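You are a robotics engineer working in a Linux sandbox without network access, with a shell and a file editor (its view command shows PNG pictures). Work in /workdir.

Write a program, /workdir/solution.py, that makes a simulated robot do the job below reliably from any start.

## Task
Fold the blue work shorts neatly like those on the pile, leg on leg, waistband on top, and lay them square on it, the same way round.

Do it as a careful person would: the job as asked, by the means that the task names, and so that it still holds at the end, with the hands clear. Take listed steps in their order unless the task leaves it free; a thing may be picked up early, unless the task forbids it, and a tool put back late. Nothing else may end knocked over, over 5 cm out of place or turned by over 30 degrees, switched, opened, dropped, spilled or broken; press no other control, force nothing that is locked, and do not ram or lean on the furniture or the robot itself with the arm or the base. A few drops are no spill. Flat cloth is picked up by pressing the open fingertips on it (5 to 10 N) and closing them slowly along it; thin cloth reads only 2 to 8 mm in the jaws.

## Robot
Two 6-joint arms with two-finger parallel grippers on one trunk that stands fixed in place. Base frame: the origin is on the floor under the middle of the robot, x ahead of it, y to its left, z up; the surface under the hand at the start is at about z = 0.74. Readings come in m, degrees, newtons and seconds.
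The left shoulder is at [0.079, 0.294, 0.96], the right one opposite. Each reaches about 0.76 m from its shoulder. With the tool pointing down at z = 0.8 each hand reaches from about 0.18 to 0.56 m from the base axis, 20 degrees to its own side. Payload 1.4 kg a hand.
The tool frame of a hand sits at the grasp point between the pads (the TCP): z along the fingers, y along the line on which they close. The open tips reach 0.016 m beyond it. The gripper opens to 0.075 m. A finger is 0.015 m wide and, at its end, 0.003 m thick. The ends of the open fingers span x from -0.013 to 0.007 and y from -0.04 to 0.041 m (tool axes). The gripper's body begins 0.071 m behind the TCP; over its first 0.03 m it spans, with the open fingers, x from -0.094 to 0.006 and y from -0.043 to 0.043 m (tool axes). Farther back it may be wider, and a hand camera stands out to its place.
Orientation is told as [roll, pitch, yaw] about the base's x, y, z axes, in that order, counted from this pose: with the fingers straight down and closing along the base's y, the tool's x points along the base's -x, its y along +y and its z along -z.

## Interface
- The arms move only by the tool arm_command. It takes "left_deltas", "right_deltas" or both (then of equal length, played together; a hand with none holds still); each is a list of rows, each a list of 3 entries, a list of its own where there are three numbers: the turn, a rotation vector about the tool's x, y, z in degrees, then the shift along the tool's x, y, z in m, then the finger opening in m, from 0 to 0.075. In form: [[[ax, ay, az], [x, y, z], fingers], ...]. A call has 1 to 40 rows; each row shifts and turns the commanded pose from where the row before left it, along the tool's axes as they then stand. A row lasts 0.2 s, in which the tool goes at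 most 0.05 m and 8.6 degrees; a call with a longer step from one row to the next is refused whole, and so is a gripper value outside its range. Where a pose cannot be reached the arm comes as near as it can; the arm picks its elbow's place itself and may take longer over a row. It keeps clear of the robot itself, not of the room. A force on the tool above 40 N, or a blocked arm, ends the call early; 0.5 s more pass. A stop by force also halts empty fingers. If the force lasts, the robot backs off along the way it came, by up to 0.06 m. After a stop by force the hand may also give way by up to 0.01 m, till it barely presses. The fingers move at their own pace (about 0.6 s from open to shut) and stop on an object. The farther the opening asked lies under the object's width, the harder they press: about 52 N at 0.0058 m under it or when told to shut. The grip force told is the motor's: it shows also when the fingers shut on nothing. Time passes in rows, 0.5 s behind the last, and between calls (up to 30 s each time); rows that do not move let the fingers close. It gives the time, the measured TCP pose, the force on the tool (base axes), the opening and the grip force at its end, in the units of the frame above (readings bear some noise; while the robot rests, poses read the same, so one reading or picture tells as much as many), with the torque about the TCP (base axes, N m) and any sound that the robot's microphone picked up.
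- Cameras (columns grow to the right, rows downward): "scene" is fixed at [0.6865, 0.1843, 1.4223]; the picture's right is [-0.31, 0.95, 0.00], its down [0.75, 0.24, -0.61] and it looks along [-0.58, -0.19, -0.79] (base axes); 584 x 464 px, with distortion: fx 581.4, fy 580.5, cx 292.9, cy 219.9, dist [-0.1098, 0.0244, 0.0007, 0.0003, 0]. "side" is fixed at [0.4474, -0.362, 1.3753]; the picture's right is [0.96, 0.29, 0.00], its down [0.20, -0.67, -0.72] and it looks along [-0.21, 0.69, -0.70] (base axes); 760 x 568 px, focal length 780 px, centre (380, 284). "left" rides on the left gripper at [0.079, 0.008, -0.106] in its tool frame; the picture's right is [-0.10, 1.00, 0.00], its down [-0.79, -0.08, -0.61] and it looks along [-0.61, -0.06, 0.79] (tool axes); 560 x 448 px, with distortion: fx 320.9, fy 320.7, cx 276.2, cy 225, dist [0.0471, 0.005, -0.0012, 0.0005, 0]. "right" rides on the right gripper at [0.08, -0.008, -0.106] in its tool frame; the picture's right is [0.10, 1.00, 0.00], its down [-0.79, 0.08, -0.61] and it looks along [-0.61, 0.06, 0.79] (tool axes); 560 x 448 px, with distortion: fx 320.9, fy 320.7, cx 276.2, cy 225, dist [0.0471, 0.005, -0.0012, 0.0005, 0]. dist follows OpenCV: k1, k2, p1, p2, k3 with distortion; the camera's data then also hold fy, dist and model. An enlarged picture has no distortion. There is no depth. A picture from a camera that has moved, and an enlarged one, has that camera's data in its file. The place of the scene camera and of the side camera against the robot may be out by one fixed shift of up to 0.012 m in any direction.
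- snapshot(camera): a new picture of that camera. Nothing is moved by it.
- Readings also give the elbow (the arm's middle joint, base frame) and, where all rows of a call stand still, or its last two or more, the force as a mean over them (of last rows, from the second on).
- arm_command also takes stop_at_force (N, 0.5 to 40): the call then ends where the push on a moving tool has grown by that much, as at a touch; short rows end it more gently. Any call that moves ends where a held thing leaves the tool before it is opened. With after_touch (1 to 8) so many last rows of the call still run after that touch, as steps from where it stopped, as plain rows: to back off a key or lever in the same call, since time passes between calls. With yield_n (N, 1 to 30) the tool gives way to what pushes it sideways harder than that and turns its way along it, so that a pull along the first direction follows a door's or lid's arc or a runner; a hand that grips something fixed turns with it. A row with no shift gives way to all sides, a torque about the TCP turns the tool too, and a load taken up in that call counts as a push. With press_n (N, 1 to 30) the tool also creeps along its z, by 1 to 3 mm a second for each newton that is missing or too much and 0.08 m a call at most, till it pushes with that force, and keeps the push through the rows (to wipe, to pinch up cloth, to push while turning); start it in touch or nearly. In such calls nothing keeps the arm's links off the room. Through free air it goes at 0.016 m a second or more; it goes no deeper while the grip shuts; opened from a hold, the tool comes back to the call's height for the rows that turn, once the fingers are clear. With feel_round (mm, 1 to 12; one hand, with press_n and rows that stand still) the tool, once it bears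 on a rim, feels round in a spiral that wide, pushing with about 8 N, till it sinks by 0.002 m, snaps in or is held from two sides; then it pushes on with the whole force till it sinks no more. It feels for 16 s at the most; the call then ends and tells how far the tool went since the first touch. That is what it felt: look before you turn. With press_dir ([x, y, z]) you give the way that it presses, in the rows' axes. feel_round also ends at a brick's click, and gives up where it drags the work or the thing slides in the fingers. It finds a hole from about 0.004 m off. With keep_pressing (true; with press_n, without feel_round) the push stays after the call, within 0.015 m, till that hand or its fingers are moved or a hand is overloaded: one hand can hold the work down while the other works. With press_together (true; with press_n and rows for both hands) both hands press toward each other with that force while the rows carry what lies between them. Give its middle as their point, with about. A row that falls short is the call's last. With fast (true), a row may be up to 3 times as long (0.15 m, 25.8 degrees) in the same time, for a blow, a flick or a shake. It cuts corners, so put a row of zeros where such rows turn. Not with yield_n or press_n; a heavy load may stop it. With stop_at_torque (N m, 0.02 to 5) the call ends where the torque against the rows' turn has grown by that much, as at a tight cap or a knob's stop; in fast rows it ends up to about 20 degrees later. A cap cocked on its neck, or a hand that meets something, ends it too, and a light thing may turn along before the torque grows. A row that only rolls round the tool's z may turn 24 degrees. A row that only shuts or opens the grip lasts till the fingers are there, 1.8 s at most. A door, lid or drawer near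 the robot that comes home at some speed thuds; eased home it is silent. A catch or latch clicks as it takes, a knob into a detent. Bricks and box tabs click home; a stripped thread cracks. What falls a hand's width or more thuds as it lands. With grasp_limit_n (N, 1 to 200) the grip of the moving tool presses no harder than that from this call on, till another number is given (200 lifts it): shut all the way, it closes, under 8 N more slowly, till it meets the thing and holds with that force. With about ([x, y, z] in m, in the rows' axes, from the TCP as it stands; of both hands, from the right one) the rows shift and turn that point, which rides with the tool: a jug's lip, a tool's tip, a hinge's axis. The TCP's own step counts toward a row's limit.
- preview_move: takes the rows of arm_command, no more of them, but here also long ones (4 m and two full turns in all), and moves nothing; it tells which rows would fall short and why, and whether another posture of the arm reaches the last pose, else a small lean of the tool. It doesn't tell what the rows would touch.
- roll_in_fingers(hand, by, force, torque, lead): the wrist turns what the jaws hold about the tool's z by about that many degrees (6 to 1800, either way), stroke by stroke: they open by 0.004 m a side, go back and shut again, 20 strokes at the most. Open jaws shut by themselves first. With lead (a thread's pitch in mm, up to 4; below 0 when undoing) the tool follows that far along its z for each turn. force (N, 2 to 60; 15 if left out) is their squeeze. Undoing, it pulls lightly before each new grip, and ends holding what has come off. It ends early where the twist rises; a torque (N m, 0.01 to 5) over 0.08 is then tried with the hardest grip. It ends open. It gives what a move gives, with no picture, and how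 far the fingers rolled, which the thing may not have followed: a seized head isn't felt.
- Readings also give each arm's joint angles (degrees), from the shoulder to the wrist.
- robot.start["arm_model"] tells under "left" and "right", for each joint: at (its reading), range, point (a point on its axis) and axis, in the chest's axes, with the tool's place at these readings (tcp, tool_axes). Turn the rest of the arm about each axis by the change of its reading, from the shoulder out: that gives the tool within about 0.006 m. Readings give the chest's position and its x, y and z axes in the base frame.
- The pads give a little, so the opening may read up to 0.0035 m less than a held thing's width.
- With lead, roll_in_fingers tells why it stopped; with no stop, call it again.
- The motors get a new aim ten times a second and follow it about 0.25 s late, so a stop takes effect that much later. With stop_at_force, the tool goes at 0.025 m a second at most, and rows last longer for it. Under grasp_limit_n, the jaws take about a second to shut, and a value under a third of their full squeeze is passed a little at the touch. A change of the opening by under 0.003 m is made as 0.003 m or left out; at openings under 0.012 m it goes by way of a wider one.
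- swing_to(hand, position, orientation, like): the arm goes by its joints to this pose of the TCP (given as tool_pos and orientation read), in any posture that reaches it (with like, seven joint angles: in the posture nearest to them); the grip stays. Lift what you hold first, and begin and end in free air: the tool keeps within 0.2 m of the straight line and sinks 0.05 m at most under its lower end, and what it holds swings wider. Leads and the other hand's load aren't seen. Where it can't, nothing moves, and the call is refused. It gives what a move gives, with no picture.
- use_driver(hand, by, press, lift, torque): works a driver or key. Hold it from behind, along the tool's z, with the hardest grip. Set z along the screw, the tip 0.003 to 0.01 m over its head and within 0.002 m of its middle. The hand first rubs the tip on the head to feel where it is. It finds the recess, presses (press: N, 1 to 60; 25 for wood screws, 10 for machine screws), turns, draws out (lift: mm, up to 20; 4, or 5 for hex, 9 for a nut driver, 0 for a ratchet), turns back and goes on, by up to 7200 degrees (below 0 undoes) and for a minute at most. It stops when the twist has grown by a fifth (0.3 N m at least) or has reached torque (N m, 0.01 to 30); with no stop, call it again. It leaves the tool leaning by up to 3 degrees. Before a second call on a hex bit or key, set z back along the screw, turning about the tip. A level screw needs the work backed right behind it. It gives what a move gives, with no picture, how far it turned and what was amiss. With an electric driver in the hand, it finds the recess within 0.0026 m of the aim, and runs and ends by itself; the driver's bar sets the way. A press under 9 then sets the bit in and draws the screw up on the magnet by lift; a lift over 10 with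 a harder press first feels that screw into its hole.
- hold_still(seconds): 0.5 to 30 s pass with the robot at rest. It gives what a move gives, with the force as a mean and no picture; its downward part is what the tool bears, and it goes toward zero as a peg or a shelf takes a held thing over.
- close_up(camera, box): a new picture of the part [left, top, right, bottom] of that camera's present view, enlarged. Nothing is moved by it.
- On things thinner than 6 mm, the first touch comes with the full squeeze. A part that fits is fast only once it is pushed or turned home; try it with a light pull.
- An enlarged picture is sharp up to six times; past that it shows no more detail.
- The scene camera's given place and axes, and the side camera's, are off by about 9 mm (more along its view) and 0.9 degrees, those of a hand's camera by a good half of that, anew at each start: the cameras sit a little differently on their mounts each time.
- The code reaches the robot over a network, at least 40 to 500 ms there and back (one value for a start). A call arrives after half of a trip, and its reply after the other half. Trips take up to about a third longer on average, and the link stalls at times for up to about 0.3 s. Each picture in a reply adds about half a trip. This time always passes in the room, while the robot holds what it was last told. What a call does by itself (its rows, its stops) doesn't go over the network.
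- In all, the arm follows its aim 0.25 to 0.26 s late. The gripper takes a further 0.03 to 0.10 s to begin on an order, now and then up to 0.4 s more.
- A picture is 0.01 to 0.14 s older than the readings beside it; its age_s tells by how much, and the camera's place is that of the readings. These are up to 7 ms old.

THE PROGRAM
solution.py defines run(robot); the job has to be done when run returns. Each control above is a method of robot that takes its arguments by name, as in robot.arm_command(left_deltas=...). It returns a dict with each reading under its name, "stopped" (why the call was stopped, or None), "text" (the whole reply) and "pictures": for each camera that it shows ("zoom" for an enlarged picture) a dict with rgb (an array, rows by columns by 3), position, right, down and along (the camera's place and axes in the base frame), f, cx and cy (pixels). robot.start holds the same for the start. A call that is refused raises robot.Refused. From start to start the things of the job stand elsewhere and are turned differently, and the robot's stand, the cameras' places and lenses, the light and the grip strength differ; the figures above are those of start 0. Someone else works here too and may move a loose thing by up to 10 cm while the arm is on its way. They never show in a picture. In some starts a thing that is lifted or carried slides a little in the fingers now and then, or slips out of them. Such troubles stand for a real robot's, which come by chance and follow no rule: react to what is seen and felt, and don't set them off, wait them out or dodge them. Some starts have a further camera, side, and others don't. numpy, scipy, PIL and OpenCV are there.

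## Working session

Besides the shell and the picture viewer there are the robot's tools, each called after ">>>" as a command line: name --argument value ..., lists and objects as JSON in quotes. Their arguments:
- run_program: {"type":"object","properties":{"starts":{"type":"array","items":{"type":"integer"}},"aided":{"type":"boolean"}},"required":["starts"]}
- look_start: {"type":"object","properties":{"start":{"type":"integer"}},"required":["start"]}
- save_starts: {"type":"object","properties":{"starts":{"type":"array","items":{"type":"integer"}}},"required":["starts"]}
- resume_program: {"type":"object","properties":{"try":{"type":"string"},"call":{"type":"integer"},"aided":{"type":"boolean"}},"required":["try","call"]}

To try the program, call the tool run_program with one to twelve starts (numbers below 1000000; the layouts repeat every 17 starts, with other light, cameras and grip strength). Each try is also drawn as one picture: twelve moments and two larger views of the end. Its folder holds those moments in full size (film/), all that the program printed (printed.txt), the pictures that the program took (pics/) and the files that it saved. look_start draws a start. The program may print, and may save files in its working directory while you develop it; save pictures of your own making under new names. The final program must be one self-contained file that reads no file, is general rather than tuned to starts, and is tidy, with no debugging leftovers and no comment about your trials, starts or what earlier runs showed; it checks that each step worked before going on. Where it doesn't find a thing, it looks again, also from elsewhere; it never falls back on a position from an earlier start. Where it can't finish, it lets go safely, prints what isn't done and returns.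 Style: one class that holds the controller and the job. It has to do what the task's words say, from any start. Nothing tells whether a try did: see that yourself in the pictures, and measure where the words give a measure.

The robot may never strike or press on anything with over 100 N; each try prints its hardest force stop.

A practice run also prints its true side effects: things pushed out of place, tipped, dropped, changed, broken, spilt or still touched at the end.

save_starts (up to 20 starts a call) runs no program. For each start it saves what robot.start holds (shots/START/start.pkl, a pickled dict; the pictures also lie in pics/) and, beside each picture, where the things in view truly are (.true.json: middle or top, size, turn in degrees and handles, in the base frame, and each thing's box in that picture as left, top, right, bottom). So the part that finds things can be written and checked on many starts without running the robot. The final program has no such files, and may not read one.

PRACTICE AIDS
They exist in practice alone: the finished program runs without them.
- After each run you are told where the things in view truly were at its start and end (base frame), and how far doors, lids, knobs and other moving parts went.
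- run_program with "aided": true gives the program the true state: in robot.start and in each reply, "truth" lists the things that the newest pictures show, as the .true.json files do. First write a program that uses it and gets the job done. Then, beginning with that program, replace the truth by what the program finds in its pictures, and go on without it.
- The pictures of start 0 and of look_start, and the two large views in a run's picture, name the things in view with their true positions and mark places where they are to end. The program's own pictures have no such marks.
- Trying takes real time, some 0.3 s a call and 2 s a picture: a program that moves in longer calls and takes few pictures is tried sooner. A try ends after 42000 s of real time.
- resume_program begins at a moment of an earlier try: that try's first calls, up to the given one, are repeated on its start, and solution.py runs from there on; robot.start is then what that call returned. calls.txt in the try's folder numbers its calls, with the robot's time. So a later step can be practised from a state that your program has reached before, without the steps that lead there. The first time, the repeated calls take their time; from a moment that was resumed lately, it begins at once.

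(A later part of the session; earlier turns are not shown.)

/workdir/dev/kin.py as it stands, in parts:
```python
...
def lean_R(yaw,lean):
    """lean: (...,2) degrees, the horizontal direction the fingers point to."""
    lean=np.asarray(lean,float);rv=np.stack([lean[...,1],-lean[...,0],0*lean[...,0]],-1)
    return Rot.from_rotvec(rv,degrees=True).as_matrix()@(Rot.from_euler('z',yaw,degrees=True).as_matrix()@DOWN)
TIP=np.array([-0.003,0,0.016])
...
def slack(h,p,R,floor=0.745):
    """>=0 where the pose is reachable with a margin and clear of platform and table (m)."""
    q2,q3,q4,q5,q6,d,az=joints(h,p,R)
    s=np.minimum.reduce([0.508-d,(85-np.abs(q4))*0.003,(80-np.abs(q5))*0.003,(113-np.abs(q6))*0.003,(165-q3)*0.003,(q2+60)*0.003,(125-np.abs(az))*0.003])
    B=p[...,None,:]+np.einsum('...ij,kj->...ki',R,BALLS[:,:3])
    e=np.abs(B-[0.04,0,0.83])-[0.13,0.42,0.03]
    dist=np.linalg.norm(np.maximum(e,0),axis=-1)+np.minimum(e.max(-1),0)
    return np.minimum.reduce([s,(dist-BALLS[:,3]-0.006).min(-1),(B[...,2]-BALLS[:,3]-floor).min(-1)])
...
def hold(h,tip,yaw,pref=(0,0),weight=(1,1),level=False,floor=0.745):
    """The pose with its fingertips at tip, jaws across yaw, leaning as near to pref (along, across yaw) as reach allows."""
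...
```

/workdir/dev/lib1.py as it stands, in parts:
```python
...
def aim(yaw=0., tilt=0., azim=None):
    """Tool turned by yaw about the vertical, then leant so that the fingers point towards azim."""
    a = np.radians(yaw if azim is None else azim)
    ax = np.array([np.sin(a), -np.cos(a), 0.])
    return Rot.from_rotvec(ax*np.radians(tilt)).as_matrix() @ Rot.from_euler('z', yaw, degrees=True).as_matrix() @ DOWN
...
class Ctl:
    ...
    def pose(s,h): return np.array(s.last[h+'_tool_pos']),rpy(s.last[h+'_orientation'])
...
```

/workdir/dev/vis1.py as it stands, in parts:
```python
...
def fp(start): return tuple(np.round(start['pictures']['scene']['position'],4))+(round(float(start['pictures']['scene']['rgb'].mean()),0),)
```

```bash
cd /workdir; ls; ls dev runs; wc -l dev/*.py; cat dev/lib1.py
```

```text
dev
pics
runs
shots
solution.py
start0
tmp
tools_mont.py
dev:
cam.py
e1.py
e2.py
e3.py
fake.py
kin.py
lib0.py
lib1.py
mont.py
vis1.py

runs:
002_start1
003_start0
004_start0
004_start5
004_start7
006_start0
006_start17
006_start22
006_start24
006_start34
006_start39
006_start41
006_start5
006_start51
006_start56
006_start58
006_start7
   19 dev/cam.py
   19 dev/e1.py
   20 dev/e2.py
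   45 dev/e3.py
   34 dev/fake.py
   38 dev/kin.py
   80 dev/lib0.py
  108 dev/lib1.py
   14 dev/mont.py
   19 dev/vis1.py
  396 total
import numpy as np, cv2, pickle, time
from scipy.spatial.transform import Rotation as Rot
DOWN = np.diag([-1., 1., -1.])
def rpy(o): return Rot.from_euler('xyz', o, degrees=True).as_matrix() @ DOWN
def to_rpy(R): return Rot.from_matrix(R @ DOWN).as_euler('xyz', degrees=True)
def aim(yaw=0., tilt=0., azim=None):
    """Tool turned by yaw about the vertical, then leant so that the fingers point towards azim."""
    a = np.radians(yaw if azim is None else azim)
    ax = np.array([np.sin(a), -np.cos(a), 0.])
    return Rot.from_rotvec(ax*np.radians(tilt)).as_matrix() @ Rot.from_euler('z', yaw, degrees=True).as_matrix() @ DOWN
class Arm:
    def __init__(s, model, chest):
        k=[0,1,3,4,5,6]
        s.at=np.array(model['at'])[k]; s.rng=np.array(model['range'])[k]
        s.pt=np.array(model['point'])[k]+chest; s.ax=np.array(model['axis'])[k]
        s.ax/=np.linalg.norm(s.ax,axis=1)[:,None]
        s.tcp=np.array(model['tcp'])+chest; s.R=Rot.from_matrix(np.array(model['tool_axes']).T).as_matrix()
    def fk(s,q,full=False):
        R=np.eye(3);t=np.zeros(3);P=[];A=[]
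        Rs=Rot.from_rotvec(s.ax*np.radians(q-s.at)[:,None]).as_matrix()
        for i in range(6):
            P.append(R@s.pt[i]+t);A.append(R@s.ax[i])
            t=t+R@(s.pt[i]-Rs[i]@s.pt[i]);R=R@Rs[i]
        p=R@s.tcp+t
        return (p,R@s.R,np.array(P),np.array(A)) if full else (p,R@s.R)
    def ik(s,p,R,q=None,n=60):
        q=(s.at if q is None else q).copy()
        for _ in range(n):
            a,B,P,A=s.fk(q,True)
            e=np.r_[p-a,0.2*Rot.from_matrix(R@B.T).as_rotvec()]
            if np.linalg.norm(e)<2e-4: break
            J=np.vstack([np.cross(A,a-P).T,0.2*A.T])
            d=np.degrees(np.linalg.solve(J.T@J+1e-4*np.eye(6),J.T@e))
            d*=min(1,15/np.abs(d).max())
            q=np.clip(q+d,s.rng[:,0],s.rng[:,1])
        return q,np.linalg.norm(e)
class Ctl:
    def __init__(s,robot):
        s.r=robot; s.last=robot.start; s.log=[]; s.t0=time.time(); s.calls=0
        s.grip={h:s.last[h+'_grip_width'] for h in('left','right')}
        for h in s.grip:
            if s.grip[h]<0.02: s.grip[h]=0.
        m=robot.start.get('arm_model') or MODEL
        s.arm={h:Arm(m[h],np.array([0,0,0.96])) for h in('left','right')}
    def pose(s,h): return np.array(s.last[h+'_tool_pos']),rpy(s.last[h+'_orientation'])
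    def q(s,h): return np.array(s.last[h+'_joint angles'])[[0,1,3,4,5,6]]
    def truth(s,name='blue work shorts'):
        return [t for t in s.last.get('truth',[]) if t['name']==name]
    def show(s,tag,hs=('left','right')):
        o=s.last
        for h in hs:
            print('#%d %s t=%.1f wall=%.0f'%(s.calls,tag,o['time_s'],time.time()-s.t0),h[0],o[h+'_tool_pos'],o[h+'_orientation'],'F',o[h+'_wrist_force'],'w',o[h+'_grip_width'],o[h+'_gripper_force'],o['stopped'] or '')
        for l in o['text'].split('\n'):
            if ':' not in l or 'reach' in l or 'short' in l or 'sound' in l: print('    !',l[:250])
    def tr(s):
        for t in s.truth(): print('    truth',t['own_corners'],'neck',t['neck'],'top',t['top_z'],'open',t['lies_open'])
    def send(s,paths,tag='',**kw):
        n=max(len(v) for v in paths.values())
        for h,v in paths.items():
            q=s.q(h)
            for k,(p,R,g) in enumerate(v):
                q,e=s.arm[h].ik(p,R,q)
                if e>0.004: print('UNREACHABLE',tag,h,k,p,round(e,3)); raise RuntimeError('reach')
        cur={h:s.pose(h) for h in paths}
        for i in range(0,n,40):
            args={}
            for h,v in paths.items():
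                rows=[];p,R=cur[h]
                for (p2,R2,g) in v[i:i+40]:
                    rows.append([Rot.from_matrix(R.T@R2).as_rotvec(degrees=True).tolist(),(R.T@(p2-p)).tolist(),float(np.clip(g,0,0.075))]);p,R=p2,R2
                args[h+'_deltas']=rows;cur[h]=(p,R);s.grip[h]=g
            s.last=s.r.arm_command(**args,**kw); s.calls+=1
            s.show(tag,paths)
            if s.last['stopped']: break
        return s.last
    def move(s,tag='',speed=0.045,turn=8.,n=1,hold=0,**kw):
        """left/right: one goal (p,R,w) or a list of them."""
        goals={h:kw.pop(h) for h in('left','right') if h in kw}
        goals={h:(g if isinstance(g,list) else [g]) for h,g in goals.items()}
        cur={h:(*s.pose(h),s.grip[h]) for h in goals};paths={h:[] for h in goals}
        for k in range(max(len(g) for g in goals.values())):
            G={};m=n
            for h,gs in goals.items():
                g=gs[min(k,len(gs)-1)];p0,R0,w0=cur[h];g=list(g)+[None]*(3-len(g))
                p=p0 if g[0] is None else np.array(g[0],float);R=R0 if g[1] is None else g[1];w=w0 if g[2] is None else g[2]
                rv=Rot.from_matrix(R0.T@R).as_rotvec();G[h]=(p0,R0,w0,p,rv,w);cur[h]=(p,R,w)
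                m=max(m,int(np.ceil(np.linalg.norm(p-p0)/speed)),int(np.ceil(np.degrees(np.linalg.norm(rv))/turn)))
            for h,(p0,R0,w0,p,rv,w) in G.items():
                paths[h]+=[(p0+(p-p0)*t,R0@Rot.from_rotvec(rv*t).as_matrix(),w0+(w-w0)*t) for t in np.arange(1,m+1)/m]
        for h in paths: paths[h]+=[paths[h][-1]]*hold
        return s.send(paths,tag,**kw)
    def snap(s,*cams):
        out=[]
        for c in cams:
            try: o=s.r.snapshot(camera=c)
            except s.r.Refused: continue
            s.calls+=1
            out.append(o['pictures'][c])
            s.log.append(dict(cam=c,pic=o['pictures'][c],read={k:v for k,v in s.last.items() if k!='pictures'},truth=o.get('truth')))
        print('    snap',cams,'wall=%.0f'%(time.time()-s.t0))
        return out
    def save(s): pickle.dump(s.log,open('log.pkl','wb'))
def run(robot):
    c=Ctl(robot)
    try: job(c)
    except RuntimeError as e: print('ERR',e)
    finally: c.save()
MODEL={'left': {'at': [17.15, 14.93, 0.0, 93.77, 71.06, 89.73, 16.86], 'range': [[-148.0, 173.0], [-88.0, 118.0], [0.0, 0.0], [2.0, 175.0], [-88.0, 88.0], [2.0, 178.0], [-118.0, 118.0]], 'point': [[0.06, 0.3, -0.0409], [0.0791, 0.2941, 0.0], [0.0791, 0.2941, 0.0], [0.1441, 0.274, 0.2551], [0.3842, 0.1999, 0.2334], [0.4223, 0.1882, 0.1595], [0.3846, 0.1997, 0.1241]], 'axis': [[0.0, 0.0, -1.0], [0.2948, 0.9556, 0.0], [0.0, 0.0, 0.0], [0.2948, 0.9556, 0.0], [0.2948, 0.9556, 0.0], [0.9555, -0.2948, 0.0042], [-0.0027, 0.0057, 1.0]], 'slides': [False, False, False, False, False, False, False], 'tcp': [0.341, 0.1991, -0.0071], 'tool_axes': [[-1.0, 0.0049, -0.0027], [0.005, 1.0, -0.0057], [0.0027, -0.0057, -1.0]]}, 'right': {'at': [43.41, 15.7, 0.0, 83.84, 80.2, 90.15, 43.06], 'range': [[-148.0, 173.0], [-88.0, 118.0], [0.0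, 0.0], [2.0, 175.0], [-88.0, 88.0], [2.0, 178.0], [-118.0, 118.0]], 'point': [[0.06, -0.3, -0.0409], [0.0745, -0.2862, 0.0], [0.0745, -0.2862, 0.0], [0.1264, -0.2371, 0.2541], [0.3092, -0.0643, 0.2727], [0.3381, -0.0369, 0.1989], [0.3096, -0.064, 0.1634]], 'axis': [[0.0, 0.0, 1.0], [-0.6872, 0.7265, 0.0], [0.0, 0.0, 0.0], [-0.6872, 0.7265, 0.0], [-0.6872, 0.7265, 0.0], [-0.7265, -0.6872, -0.0045], [0.0051, 0.0011, -1.0]], 'slides': [False, False, False, False, False, False, False], 'tcp': [0.2663, -0.0641, 0.0322], 'tool_axes': [[-1.0, -0.0061, -0.0051], [-0.0062, 1.0, 0.0011], [0.0051, 0.0011, -1.0]]}}
```

```bash
cd /workdir; cat dev/cam.py dev/vis1.py dev/kin.py dev/e3.py
```

```text
import numpy as np,cv2
def KD(p):
    return np.array([[p['f'],0,p['cx']],[0,p.get('fy',p['f']),p['cy']],[0,0,1.]]),np.array(p.get('dist',np.zeros(5)),float)
def RC(p): return np.array([p['right'],p['down'],p['along']]),np.array(p['position'])
def proj(p,X,R=None,C=None):
    K,D=KD(p)
    if R is None: R,C=RC(p)
    Y=(np.asarray(X,float).reshape(-1,3)-C)@R.T
    z=np.maximum(Y[:,2],1e-3);x=Y[:,0]/z;y=Y[:,1]/z;r=x*x+y*y
    k=1+D[0]*r+D[1]*r*r+D[4]*r**3
    u=x*k+2*D[2]*x*y+D[3]*(r+2*x*x);v=y*k+D[2]*(r+2*y*y)+2*D[3]*x*y
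    o=np.c_[K[0,0]*u+K[0,2],K[1,1]*v+K[1,2]]
    o[(Y[:,2]<0.01)|(r>2.5)]=-1e4
    return o
def ortho(p,z=0.742,box=(0.1,0.9,-0.85,0.6),res=0.002,R=None,C=None):
    xs=np.arange(box[1],box[0],-res);ys=np.arange(box[3],box[2],-res)
    X,Y=np.meshgrid(xs,ys,indexing='ij')
    uv=proj(p,np.c_[X.ravel(),Y.ravel(),np.full(X.size,z)],R,C).reshape(*X.shape,2).astype(np.float32)
    return cv2.remap(p['rgb'],uv,None,cv2.INTER_LINEAR)
def chroma(rgb):
    im=cv2.GaussianBlur(rgb,(0,0),0.8).astype(np.float32)
    return (im[...,2]-im[...,0])/(im[...,2]+im[...,0]+10),im.max(2)
def mount_shift(pic,p,R,w):
    ch,val=chroma(pic['rgb']);X=np.array([p+R@[0.007,sg*(w/2+0.0028),0.016] for sg in(-1,1)]);obs=[]
    for u,v in np.round(proj(pic,X)).astype(int):
        sl=np.s_[v-45:v+45,u-45:u+45]
        m=cv2.morphologyEx(((np.abs(ch[sl])<0.12)&(val[sl]<110)).astype(np.uint8),cv2.MORPH_OPEN,np.ones((3,3)))
        n,l,st,_=cv2.connectedComponentsWithStats(m);ys,xs=np.nonzero(l==1+np.argmax(st[1:,4]))
        obs.append((xs[ys<ys.min()+3].mean()+u-45,ys.min()+v-45))
    from scipy.optimize import least_squares
    Rc,C=RC(pic)
    return least_squares(lambda d:(proj(pic,X,Rc,C+R@d)-obs).ravel(),np.zeros(3),x_scale=0.001).x
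def fixed(c,h,pic):
    p,R=c.pose(h);pic=dict(pic);pic['position']=pic['position']+R@c.mount[h];return pic
def calib(c):
    c.mount={h:mount_shift(c.r.start['pictures'][h],*c.pose(h),0.075) for h in('left','right')};print('mount',c.mount)
def tipat(p,R): return np.array(p,float)-R@[-0.003,0,0.016]
def fp(start): return tuple(np.round(start['pictures']['scene']['position'],4))+(round(float(start['pictures']['scene']['rgb'].mean()),0),)
# ---- analytic reach model
def lean_R(yaw,lean):
    """lean: (...,2) degrees, the horizontal direction the fingers point to."""
    lean=np.asarray(lean,float);rv=np.stack([lean[...,1],-lean[...,0],0*lean[...,0]],-1)
    return Rot.from_rotvec(rv,degrees=True).as_matrix()@(Rot.from_euler('z',yaw,degrees=True).as_matrix()@DOWN)
TIP=np.array([-0.003,0,0.016])
BALLS=np.array([[-0.07,0.02,-0.088,0.027],[-0.07,-0.02,-0.088,0.027],[-0.015,0.02,-0.088,0.027],[-0.015,-0.02,-0.088,0.027],[0.08,0,-0.108,0.024],[-0.043,0,-0.15,0.04],[-0.043,0,-0.21,0.05]])
def joints(h,p,R):
    """p: TCP (...,3), R (...,3,3) -> shoulder, elbow, wrist pitch, wrist yaw, roll, stretch, azimuth"""
    W=p-R@np.array([0.0434,0,0.1665])-np.array([0.06,0.3 if h=='left' else -0.3,0.96])
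    az=np.arctan2(W[...,1],W[...,0]);r=np.stack([np.cos(az),np.sin(az),0*az],-1);t=np.stack([-np.sin(az),np.cos(az),0*az],-1)
    z=R[...,2];zr=(z*r).sum(-1);zt=(z*t).sum(-1);a4=np.arctan2(zr,z[...,2])%(2*np.pi)
    u=np.hypot(W[...,0],W[...,1])-0.02-0.074*np.sin(a4);v=W[...,2]-0.074*np.cos(a4);d=np.hypot(u,v)
    L1,L2=0.264,0.2522
    bend=np.arccos(np.clip((d*d-L1*L1-L2*L2)/(2*L1*L2),-1,1))
    q2=np.arctan2(u,v)-np.arctan2(L2*np.sin(bend),L1+L2*np.cos(bend))
    q3=np.degrees(bend)+13.77;q4=np.degrees(a4-q2)-q3
    ax5=-np.cos(a4)[...,None]*r+np.sin(a4)[...,None]*np.array([0,0,1.])
    q6=np.degrees(np.arctan2((ax5*R[...,1]).sum(-1),-(ax5*R[...,0]).sum(-1)))
    return np.degrees(q2),q3,q4,np.degrees(np.arcsin(np.clip(zt,-1,1))),q6,d,np.degrees(az)
def slack(h,p,R,floor=0.745):
    """>=0 where the pose is reachable with a margin and clear of platform and table (m)."""
    q2,q3,q4,q5,q6,d,az=joints(h,p,R)
    s=np.minimum.reduce([0.508-d,(85-np.abs(q4))*0.003,(80-np.abs(q5))*0.003,(113-np.abs(q6))*0.003,(165-q3)*0.003,(q2+60)*0.003,(125-np.abs(az))*0.003])
    B=p[...,None,:]+np.einsum('...ij,kj->...ki',R,BALLS[:,:3])
    e=np.abs(B-[0.04,0,0.83])-[0.13,0.42,0.03]
    dist=np.linalg.norm(np.maximum(e,0),axis=-1)+np.minimum(e.max(-1),0)
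    return np.minimum.reduce([s,(dist-BALLS[:,3]-0.006).min(-1),(B[...,2]-BALLS[:,3]-floor).min(-1)])
GRID=np.array([(a,b) for a in np.arange(-80,81,2.5) for b in np.arange(-80,81,2.5) if np.hypot(a,b)<=80])
def hold(h,tip,yaw,pref=(0,0),weight=(1,1),level=False,floor=0.745):
    """The pose with its fingertips at tip, jaws across yaw, leaning as near to pref (along, across yaw) as reach allows."""
    c,s=np.cos(np.radians(yaw)),np.sin(np.radians(yaw))
    G=GRID[GRID[:,1]==0] if level else GRID
    R=lean_R(yaw,G@np.array([[c,s],[-s,c]]));p=np.asarray(tip,float)-R@TIP
    sl=slack(h,p,R,floor)
    k=np.argmin((((G-pref)*weight)**2).sum(1)+1e7*np.maximum(-sl,0))
    if sl[k]<0: print('hold: short',h,np.round(tip,3),yaw,G[k],round(sl[k],3))
    return p[k],R[k]
def close(c,hs,w0,step,press,tag):
    ws=list(np.arange(w0-step,0.011,-step))+[0.]
    paths={}
    for h in hs:
        p,R=c.pose(h)
        paths[h]=[(p+R@[0.0004*(k%2)*(w>0),0,0],R,w) for k,w in enumerate(ws)]
    c.send(paths,tag,press_n=press)
def job(c):
    calib(c)
    t=c.truth()[0]; x0=t['own_corners'][0][0]; yc=t['neck'][1]
    s,press,step,order=VARS[min(VARS,key=lambda k:np.abs(np.array(k)-fp(c.r.start)).sum())]; print('variant',s,press,step,order)
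    sl=0.43;wl=0.075
    RL=hold('left',[x0+sl,yc,0.742],0,(36,0),level=True)[1];RR=hold('right',[x0+s,yc,0.742],0,level=True)[1]
    c.move('over',left=(tipat([x0+sl,yc,0.82],RL),RL,wl),right=[(tipat([0.36,yc-0.08,0.9],RR),aim(0),0.075),(tipat([x0+s+0.02,yc,0.80],RR),RR,0.075)])
    c.move('low',left=(tipat([x0+sl,yc,0.756],RL),RL),right=(tipat([x0+s,yc,0.756],RR),RR),speed=0.025)
    pic=fixed(c,'right',c.snap('right')[0]); c.snap('left')
    ys=np.arange(yc-0.05,yc+0.05,0.0005)
    uv=proj(pic,np.c_[np.full(len(ys),x0+s-0.008),ys,np.full(len(ys),0.742)]).round().astype(int)
    g=ys[chroma(pic['rgb'])[0][uv[:,1],uv[:,0]]<-0.13];yg=(g.min()+g.max())/2;print('gap',g.min(),g.max())
    c.move('aim',left=(tipat([x0+sl,yc,0.749],RL),RL),right=(tipat([x0+s,yg,0.749],RR),RR),n=2)
    c.move('press',left=(None,),right=(None,),n=4,press_n=press); c.snap('left','right')
    if order=='waist':
        close(c,['left'],wl,step,press,'shutL'); c.snap('right'); close(c,['right'],0.075,step,press,'shutR')
    elif order=='hem':
        close(c,['right'],0.075,step,press,'shutR'); close(c,['left'],wl,step,press,'shutL')
    else: close(c,['left','right'],0.075,step,press,'shut')
    c.snap('left','right'); c.tr()
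    pl,pr=c.pose('left')[0],c.pose('right')[0]
    c.move('lift',left=(pl+[0,0,0.08],),right=(pr+[0,0,0.08],),speed=0.03); c.snap('left','right','scene'); c.tr()
    if c.last['stopped'] or min(c.last['left_grip_width'],c.last['right_grip_width'])<0.0005: return
    half=(sl-s)/2-0.003
    def both(m,z,phi,pl=(0,0),pr=(0,0)):
        d=np.array([np.cos(np.radians(phi)),np.sin(np.radians(phi)),0]);m=np.array([m[0],m[1],z])
        return hold('left',m+half*d,phi,pl),hold('right',m-half*d,phi,pr)
    def go(tag,P,**k): c.move(tag,left=[p[0] for p in P],right=[p[1] for p in P],**k)
    go('hang',[both((x0+(s+sl)/2,yc),0.92,0,(45,0)),both((0.45,yc),1.03,10,(55,-10),(20,0)),both((0.51,yc),1.045,40,(40,-35),(10,-20)),both((0.57,yc),1.045,70,(15,-50),(0,-35))],speed=0.035)
    c.snap('left','right','scene','side'); c.tr()
    u=np.array([-0.94,0.342]);m=np.array([0.57,yc])
    go('lay',[both(m+u*a,z,70,(15,-30),(0,-25)) for a,z in[(0.05,1.0),(0.12,0.93),(0.2,0.85),(0.28,0.77)]],speed=0.03)
    c.snap('left','right','scene'); c.tr()
    c.move('open',left=(None,None,0.04),right=(None,None,0.04))
    pl,pr=c.pose('left')[0],c.pose('right')[0]
    c.move('up',left=[(pl+[0,0,0.07],),hold('left',[0.40,0.36,1.05],-50,(10,20))],right=[(pr+[0,0,0.07],),hold('right',[0.40,-0.25,1.05],50,(10,-20))])
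    c.snap('left','right','scene','side'); c.tr()
VARS={(0.6865, 0.1843, 1.4223, 122.0): (0.07, 7, 0.004, 'both'), (0.4764, -0.3934, 1.2982, 114.0): (0.1, 7, 0.004, 'both'), (0.7554, 0.3114, 1.3097, 120.0): (0.13, 7, 0.004, 'both'), (-0.023, 0.5121, 1.2325, 113.0): (0.07, 7, 0.004, 'waist'), (0.4973, 0.5384, 1.3523, 117.0): (0.1, 7, 0.004, 'waist'), (0.6885, 0.1046, 1.4331, 137.0): (0.13, 7, 0.004, 'waist'), (0.7427, -0.1782, 1.327, 125.0): (0.07, 7, 0.004, 'hem'), (0.7045, 0.2307, 1.3984, 128.0): (0.1, 7, 0.004, 'hem'), (0.5171, -0.394, 1.2723, 102.0): (0.13, 7, 0.004, 'hem'), (0.5509, 0.4625, 1.3393, 133.0): (0.1, 4, 0.004, 'both'), (0.4915, -0.3277, 1.3856, 113.0): (0.1, 11, 0.004, 'both'), (0.7142, -0.0909, 1.3915, 131.0): (0.1, 7, 0.008, 'both')}
```

View /workdir/start0/pics/000_scene.png

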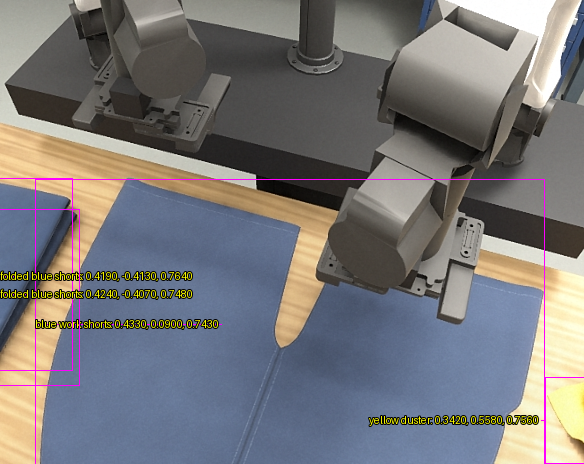

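View /workdir/start0/pics/000_side.png

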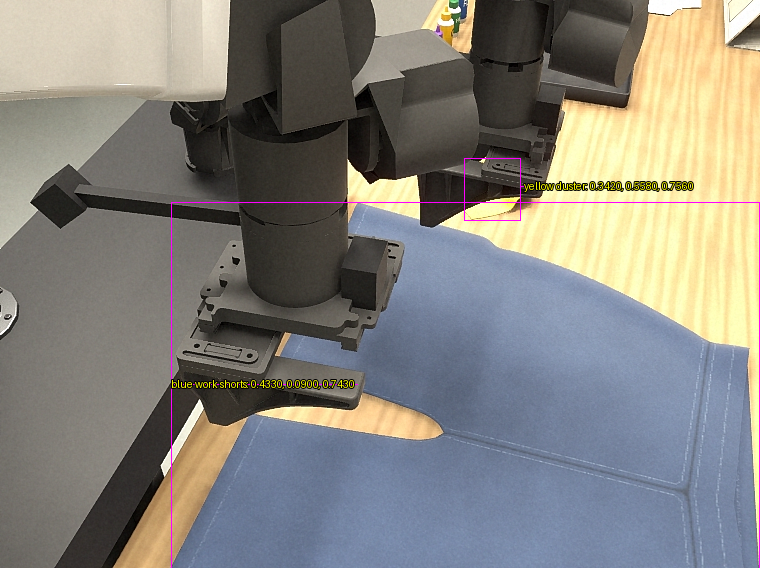

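```bash
cd /workdir; ls runs/006_start0/pics runs/006_start0/film; cat runs/006_start0/printed.txt | cut -c1-220; cat dev/mont.py; cat shots/0/*.true.json 2>/dev/null | head -c 100; ls shots/0 shots/0/pics
```

```text
runs/006_start0/film:
00_0s.png
01_0s.png
02_5s.png
03_5s.png
04_13s.png
05_13s.png
06_15s.png
07_15s.png
08_16s.png
09_16s.png
10_16s.png
11_16s.png

runs/006_start0/pics:
000_left.json
000_left.png
000_right.json
000_right.png
000_scene.json
000_scene.png
000_side.json
000_side.png
003_right.json
003_right.png
004_left.json
004_left.png
008_left.json
008_left.png
009_right.json
009_right.png
012_left.json
012_left.png
013_right.json
013_right.png
015_left.json
015_left.png
016_right.json
016_right.png
017_scene.json
017_scene.png
019_left.json
019_left.png
020_right.json
020_right.png
021_scene.json
021_scene.png
022_side.json
022_side.png
mount {'left': array([-0.00025628, -0.00112769, -0.00063319]), 'right': array([-0.00462335,  0.00685766,  0.00188888])}
variant 0.07 7 0.004 both
#1 over t=2.5 wall=5 l [0.6129, 0.0898, 0.8315] [-0.5, -34.8, 0.2] F [-3.3, 2.3, 0.0] w 0.075 0.0 
#1 over t=2.5 wall=5 r [0.3585, 0.0116, 0.9148] [0.1, -0.3, -0.3] F [-5.3, -4.5, -1.0] w 0.075 0.0 
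    ! right hand out of reach, approached as far as the arm can: row 9 (row 9: the arm would meet the other arm; short by 0.035 m and 2.0 degrees)
#2 low t=3.3 wall=7 l [0.6129, 0.0902, 0.8244] [-0.5, -34.8, 0.3] F [-1.9, 0.6, 1.3] w 0.075 0.0 
#2 low t=3.3 wall=7 r [0.3585, 0.0116, 0.9148] [0.1, -0.3, -0.3] F [-5.6, -4.4, -1.0] w 0.075 0.0 
    ! right hand out of reach, approached as far as the arm can: row 1 (row 1: the arm would meet the other arm; short by 0.023 m and 1.0 degrees)
    snap ('right',) wall=8
    snap ('left',) wall=9
gap 0.039999999999999994 0.10100000000000005
#5 aim t=5.1 wall=20 l [0.6142, 0.0901, 0.7615] [0.0, -35.0, 0.1] F [-9.0, 4.2, 2.9] w 0.075 0.1 
#5 aim t=5.1 wall=20 r [0.2641, 0.0693, 0.7691] [-0.1, 7.6, 0.6] F [-0.3, -1.4, 1.7] w 0.075 0.1 
#6 press t=6.5 wall=57 l [0.6184, 0.0904, 0.7597] [0.2, -35.2, 0.0] F [-8.5, 2.6, 7.8] w 0.075 0.1 
#6 press t=6.5 wall=57 r [0.2617, 0.0695, 0.7609] [0.1, 8.0, 0.6] F [2.4, 0.5, 8.7] w 0.075 0.0 
    snap ('left', 'right') wall=64
#9 shut t=13.1 wall=264 l [0.6257, 0.0868, 0.7611] [0.1, -36.4, -0.5] F [2.7, -1.5, 3.7] w 0.0133 1.7 stopped in row 15 (left hand): the held thing left the tool; the commanded pose is now the measured one
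#9 shut t=13.1 wall=264 r [0.2643, 0.0609, 0.7624] [-2.1, 7.2, 0.3] F [-1.3, -4.9, 2.4] w 0.0138 1.3 stopped in row 15 (left hand): the held thing left the tool; the commanded pose is now the measured one
    snap ('left', 'right') wall=269
    truth [[0.23, 0.407, 0.744], [0.2, -0.204, 0.744], [0.672, -0.084, 0.745], [0.696, 0.244, 0.75]] neck [0.677, 0.081, 0.774] top 0.777 open 0.94
#12 lift t=14.4 wall=289 l [0.6208, 0.0875, 0.8335] [0.3, -35.2, -0.6] F [3.9, -1.6, -3.7] w 0.0044 51.6 
#12 lift t=14.4 wall=289 r [0.266, 0.0614, 0.8256] [-1.9, 7.2, 0.3] F [3.9, 4.2, -1.7] w 0.0044 51.6 
    ! right hand out of reach, approached as far as the arm can: row 3 (row 3: the arm would meet the other arm; short by 0.011 m and 0.0 degrees)
    snap ('left', 'right', 'scene') wall=297
    truth [[0.245, 0.405, 0.744], [0.199, -0.176, 0.746], [0.676, -0.053, 0.746], [0.704, 0.22, 0.749]] neck [0.672, 0.084, 0.842] top 0.847 open 0.86
#16 hang t=15.6 wall=312 l [0.6162, 0.0891, 0.8565] [0.4, -37.2, -0.4] F [10.4, -4.5, -1.0] w 0.0044 52.8 
#16 hang t=15.6 wall=312 r [0.2649, 0.0651, 0.8403] [-1.7, 6.5, 0.6] F [-1.1, -2.7, -2.2] w 0.0044 52.6 
    ! right hand out of reach, approached as far as the arm can: row 1 (row 1: the arm would meet the other arm; short by 0.015 m and 1.0 degrees)
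    snap ('left', 'right', 'scene', 'side') wall=322
    truth [[0.253, 0.404, 0.744], [0.202, -0.163, 0.746], [0.677, -0.032, 0.746], [0.706, 0.206, 0.747]] neck [0.668, 0.088, 0.866] top 0.872 open 0.82
UNREACHABLE lay right 5 [ 0.37865637 -0.0096707   0.9446353 ] 0.011
ERR reach
import sys,cv2,numpy as np,glob,os
def mont(files,out,w=470,cols=4):
    ims=[]
    for f in files:
        im=cv2.imread(f) if isinstance(f,str) else f
        h=int(w*0.8); s=min(w/im.shape[1],h/im.shape[0])
        im=cv2.resize(im,None,fx=s,fy=s,interpolation=cv2.INTER_AREA)
        t=np.zeros((h,w,3),np.uint8);t[:im.shape[0],:im.shape[1]]=im[:h,:w]
        if isinstance(f,str): cv2.putText(t,os.path.basename(f)[:-4],(4,16),0,0.5,(0,0,255),1)
        ims.append(t)
    while len(ims)%cols: ims.append(ims[0]*0)
    cv2.imwrite(out,np.vstack([np.hstack(ims[i:i+cols]) for i in range(0,len(ims),cols)]))
if __name__=='__main__':
    mont(sys.argv[3:],'/workdir/tmp/a.png',int(sys.argv[1]),int(sys.argv[2]))
shots/0:
pics
start.pkl

shots/0/pics:
000_left.json
000_left.png
000_left.true.json
000_right.json
000_right.png
000_right.true.json
000_scene.json
000_scene.png
000_scene.true.json
000_side.json
000_side.png
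000_side.true.json
```

View /workdir/runs/006_start0/film.png

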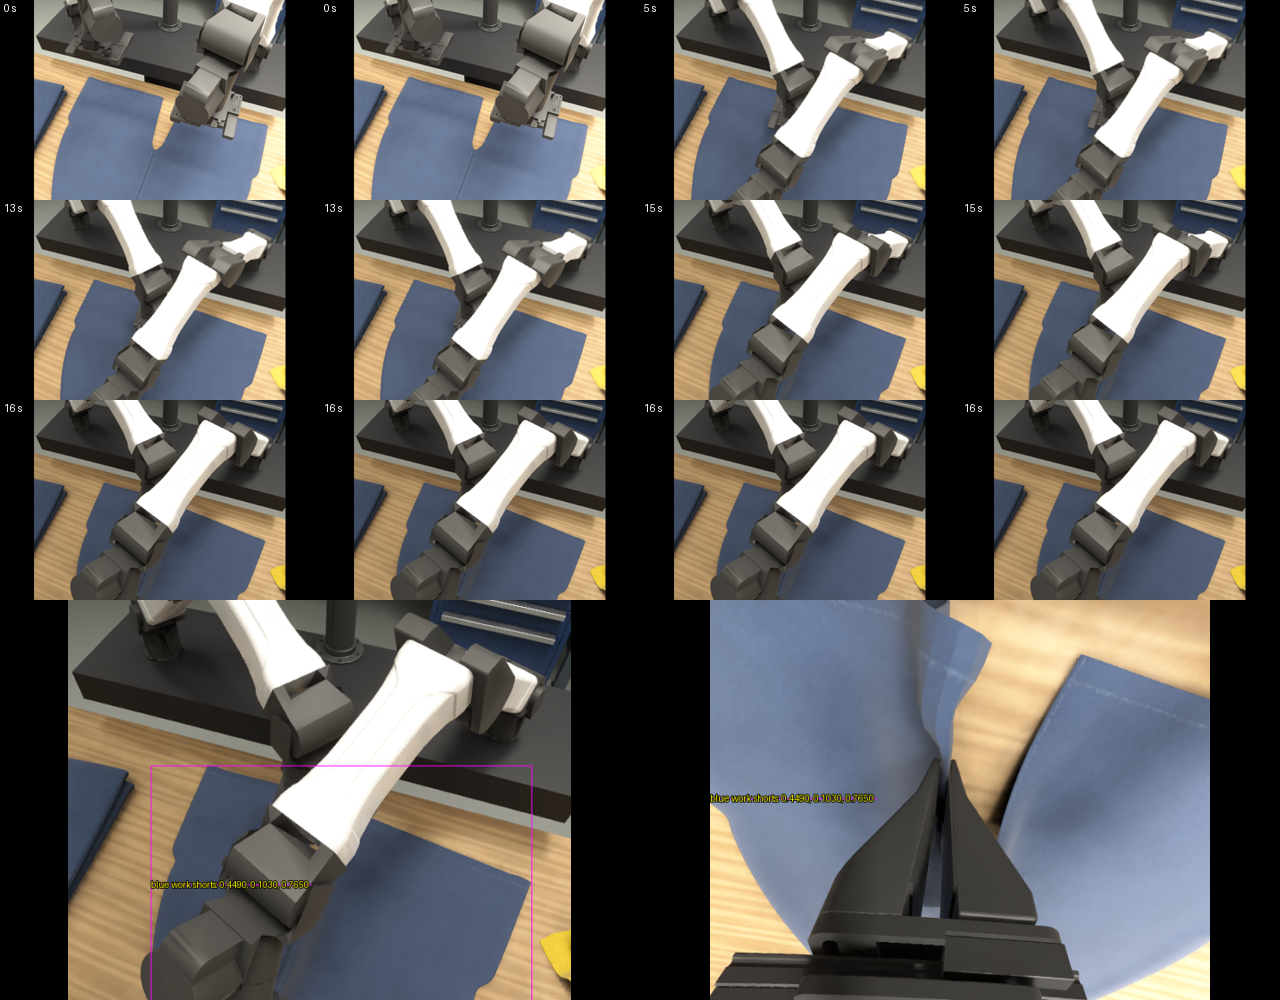

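```bash
cd /workdir; cat > dev/e4.py <<'EOF'
def rows_for(p,R,path):
    rows=[]
    for p2,R2 in path:
        rows.append([Rot.from_matrix(R.T@R2).as_rotvec(degrees=True).tolist(),(R.T@(p2-p)).tolist(),0.0]);p,R=p2,R2
    return rows
def job(c):
    L=hold('left',[0.615,0.09,0.80],0,(36,0));R0=aim(0)
    for n in (1,10):
        pr=[(np.array([0.3,-0.25,0.9]),R0)]*2+[(np.array([0.3,-0.25+0.45*k/n,0.9]),R0) for k in range(1,n+1)]
        pl=[c.pose('left')]+[L]*(len(pr)-1)
        t=time.time();o=c.r.preview_move(left_deltas=rows_for(*c.pose('left'),pl),right_deltas=rows_for(*c.pose('right'),pr))
        print(time.time()-t,{k:v for k,v in o.items() if k not in('pictures',)})
    o=c.r.preview_move(right_deltas=rows_for(*c.pose('right'),[(np.array([0.3,-0.2,0.8]),R0),(np.array([0.12,-0.2,0.8]),R0)]));print(o['text'])
    o=c.r.preview_move(right_deltas=rows_for(*c.pose('right'),[(np.array([0.3,-0.2,0.8]),R0)]));print(o['text'])
EOF
cat dev/lib1.py dev/cam.py dev/vis1.py dev/kin.py dev/e4.py > solution.py
```

```text
(no output)
```

>>> run_program --starts '[0]' --aided true

```text
start 0: the program ran to its end; ended at 0 s after 4 calls; force stops 0; side effects: none; picture: runs/007_start0/film.png
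truly, at the start (base frame, m): blue work shorts middle [0.433, 0.09, 0.743], its own corners (two of the hem, then the upper outer ends) [[0.195, 0.407, 0.746], [0.195, -0.227, 0.746], [0.675, -0.108, 0.747], [0.674, 0.285, 0.751]], the middle of its top edge [0.675, 0.09, 0.742], 100% lying open; yellow duster middle [0.342, 0.558, 0.756], its own corners [[0.371, 0.53, 0.743], [0.343, 0.424, 0.741], [0.267, 0.576, 0.766], [0.403, 0.657, 0.741]], 28% lying open; folded blue shorts middle [0.419, -0.413, 0.764], turned -84.0 degrees; folded blue shorts middle [0.424, -0.407, 0.748], turned -87.0 degrees
truly, at the end (base frame, m): blue work shorts middle [0.433, 0.09, 0.743], its own corners (two of the hem, then the upper outer ends) [[0.195, 0.407, 0.746], [0.195, -0.227, 0.746], [0.675, -0.108, 0.747], [0.674, 0.285, 0.751]], the middle of its top edge [0.675, 0.09, 0.742], 100% lying open; yellow duster middle [0.342, 0.558, 0.756], its own corners [[0.371, 0.53, 0.743], [0.343, 0.424, 0.741], [0.267, 0.576, 0.766], [0.403, 0.657, 0.741]], 28% lying open; folded blue shorts middle [0.419, -0.413, 0.764], turned -84.0 degrees; folded blue shorts middle [0.424, -0.407, 0.748], turned -87.0 degrees
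: 'blue work shorts', 'centre': [0.433, 0.09, 0.743], 'corners': [[0.195, 0.407, 0.746], [0.195, -0.227, 0.746], [0.675, -0.108, 0.747], [0.674, 0.285, 0.751]], 'top_z': 0.758, 'own_corners': [[0.195, 0.407, 0.746], [0.195, -0.227, 0.746], [0.675, -0.108, 0.747], [0.674, 0.285, 0.751]], 'lies_open': 1.0, 'neck': [0.675, 0.09, 0.742]}, {'name': 'yellow duster', 'centre': [0.342, 0.558, 0.756], 'corners': [[0.325, 0.656, 0.772], [0.343, 0.424, 0.741], [0.389, 0.457, 0.746], [0.416, 0.662, 0.752]], 'top_z': 0.787, 'own_corners': [[0.371, 0.53, 0.743], [0.343, 0.424, 0.741], [0.267, 0.576, 0.766], [0.403, 0.657, 0.741]], 'lies_open': 0.28}, {'name': 'folded blue shorts', 'centre': [0.419, -0.413, 0.764], 'size': [0.317, 0.278, 0.016], 'yaw': -84.0, 'tilt': 0, 'foot_top_z': [0.756, 0.772]}, {'name': 'folded blue shorts', 'centre': [0.424, -0.407, 0.748], 'size': [0.317, 0.278, 0.016], 'yaw': -87.0, 'tilt': 0, 'foot_top_z': [0.74, 0.756]}]}
0.6989688873291016 {'stopped': None, 'text': 'right hand would fall short: row 9, 10, 11, 12 (row 9: the arm would meet the other arm; short by 0.031 m and 0.0 degrees; no clear posture reaches the last pose from here)', 'right hand would fall short': 'row 9, 10, 11, 12 (row 9: the arm would meet the other arm; short by 0.031 m and 0.0 degrees; no clear posture reaches the last pose from here)', 'truth': [{'name': 'blue work shorts', 'centre': [0.433, 0.09, 0.743], 'corners': [[0.195, 0.407, 0.746], [0.195, -0.227, 0.746], [0.675, -0.108, 0.747], [0.674, 0.285, 0.751]], 'top_z': 0.758, 'own_corners': [[0.195, 0.407, 0.746], [0.195, -0.227, 0.746], [0.675, -0.108, 0.747], [0.674, 0.285, 0.751]], 'lies_open': 1.0, 'neck': [0.675, 0.09, 0.742]}, {'name': 'yellow duster', 'centre': [0.342, 0.558, 0.756], 'corners': [[0.325, 0.656, 0.772], [0.343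, 0.424, 0.741], [0.389, 0.457, 0.746], [0.416, 0.662, 0.752]], 'top_z': 0.787, 'own_corners': [[0.371, 0.53, 0.743], [0.343, 0.424, 0.741], [0.267, 0.576, 0.766], [0.403, 0.657, 0.741]], 'lies_open': 0.28}, {'name': 'folded blue shorts', 'centre': [0.419, -0.413, 0.764], 'size': [0.317, 0.278, 0.016], 'yaw': -84.0, 'tilt': 0, 'foot_top_z': [0.756, 0.772]}, {'name': 'folded blue shorts', 'centre': [0.424, -0.407, 0.748], 'size': [0.317, 0.278, 0.016], 'yaw': -87.0, 'tilt': 0, 'foot_top_z': [0.74, 0.756]}]}
right hand would fall short: row 2 (row 2: the arm would meet the robot's body; short by 0.052 m and 0.0 degrees; no clear posture reaches the last pose from here)
every row is in reach
```

```bash
cd /workdir; cat > dev/e4.py <<'EOF'
import re
def rows_for(p,R,path):
    rows=[]
    for p2,R2 in path:
        rows.append([Rot.from_matrix(R.T@R2).as_rotvec(degrees=True).tolist(),(R.T@(p2-p)).tolist(),0.075]);p,R=p2,R2
    return rows
def job(c):
    rng=np.random.default_rng(int(abs(sum(fp(c.r.start)))*1e4));out=[];t0=time.time()
    SG={'left':1,'right':-1}
    def sample(h,y=None,x=None,z=None):
        tip=np.array([rng.uniform(0.19,0.76) if x is None else x,SG[h]*rng.uniform(-0.42,0.25) if y is None else y,rng.uniform(0.745,1.08) if z is None else z])
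        lean=rng.normal([15,-SG[h]*15],25);yaw=rng.uniform(-120,120)
        R=lean_R(yaw,lean);return tip-R@TIP,R
    while len(out)<330:
        body=len(out)%6==5
        a,b=('left','right') if rng.random()<0.5 else ('right','left')
        pa,Ra=sample(a)
        if body: pa,Ra=np.array([0.4,SG[a]*0.5,0.95]),aim(0)
        if slack(a,pa,Ra)<0.004: continue
        if body:
            pb,Rb=sample(b,x=0.34,y=SG[b]*rng.uniform(-0.4,0.6),z=rng.uniform(0.745,0.9));path=pb+np.outer(np.arange(13),[-0.022,0,0])
        else:
            pb,Rb=sample(b,y=pa[1]+SG[b]*0.42,z=np.clip(pa[2]+rng.normal(0,0.05),0.745,1.1));path=pb+np.outer(np.arange(13),[0,-SG[b]*0.045,0])
        ok=slack(b,path,np.tile(Rb,(13,1,1)))>0.002
        n=13 if ok.all() else int(np.argmin(ok))
        if n<(3 if body else 9): continue
        if body: n=13
        park=(np.array([0.35,SG[b]*0.55,0.95]),aim(0))
        P={a:[c.pose(a),(pa,Ra)]+[(pa,Ra)]*n,b:[park,park]+[(p,Rb) for p in path[:n]]}
        try: o=c.r.preview_move(**{h+'_deltas':rows_for(*c.pose(h),P[h]) for h in P})
        except c.r.Refused as e: out.append(dict(ref=str(e)));continue
        out.append(dict(a=a,b=b,pa=pa,Ra=Ra,path=path[:n],Rb=Rb,text=o['text'],body=body))
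    c.log=out;print(len(out),time.time()-t0)
EOF
cat dev/lib1.py dev/cam.py dev/vis1.py dev/kin.py dev/e4.py > solution.py
```

```text
(no output)
```

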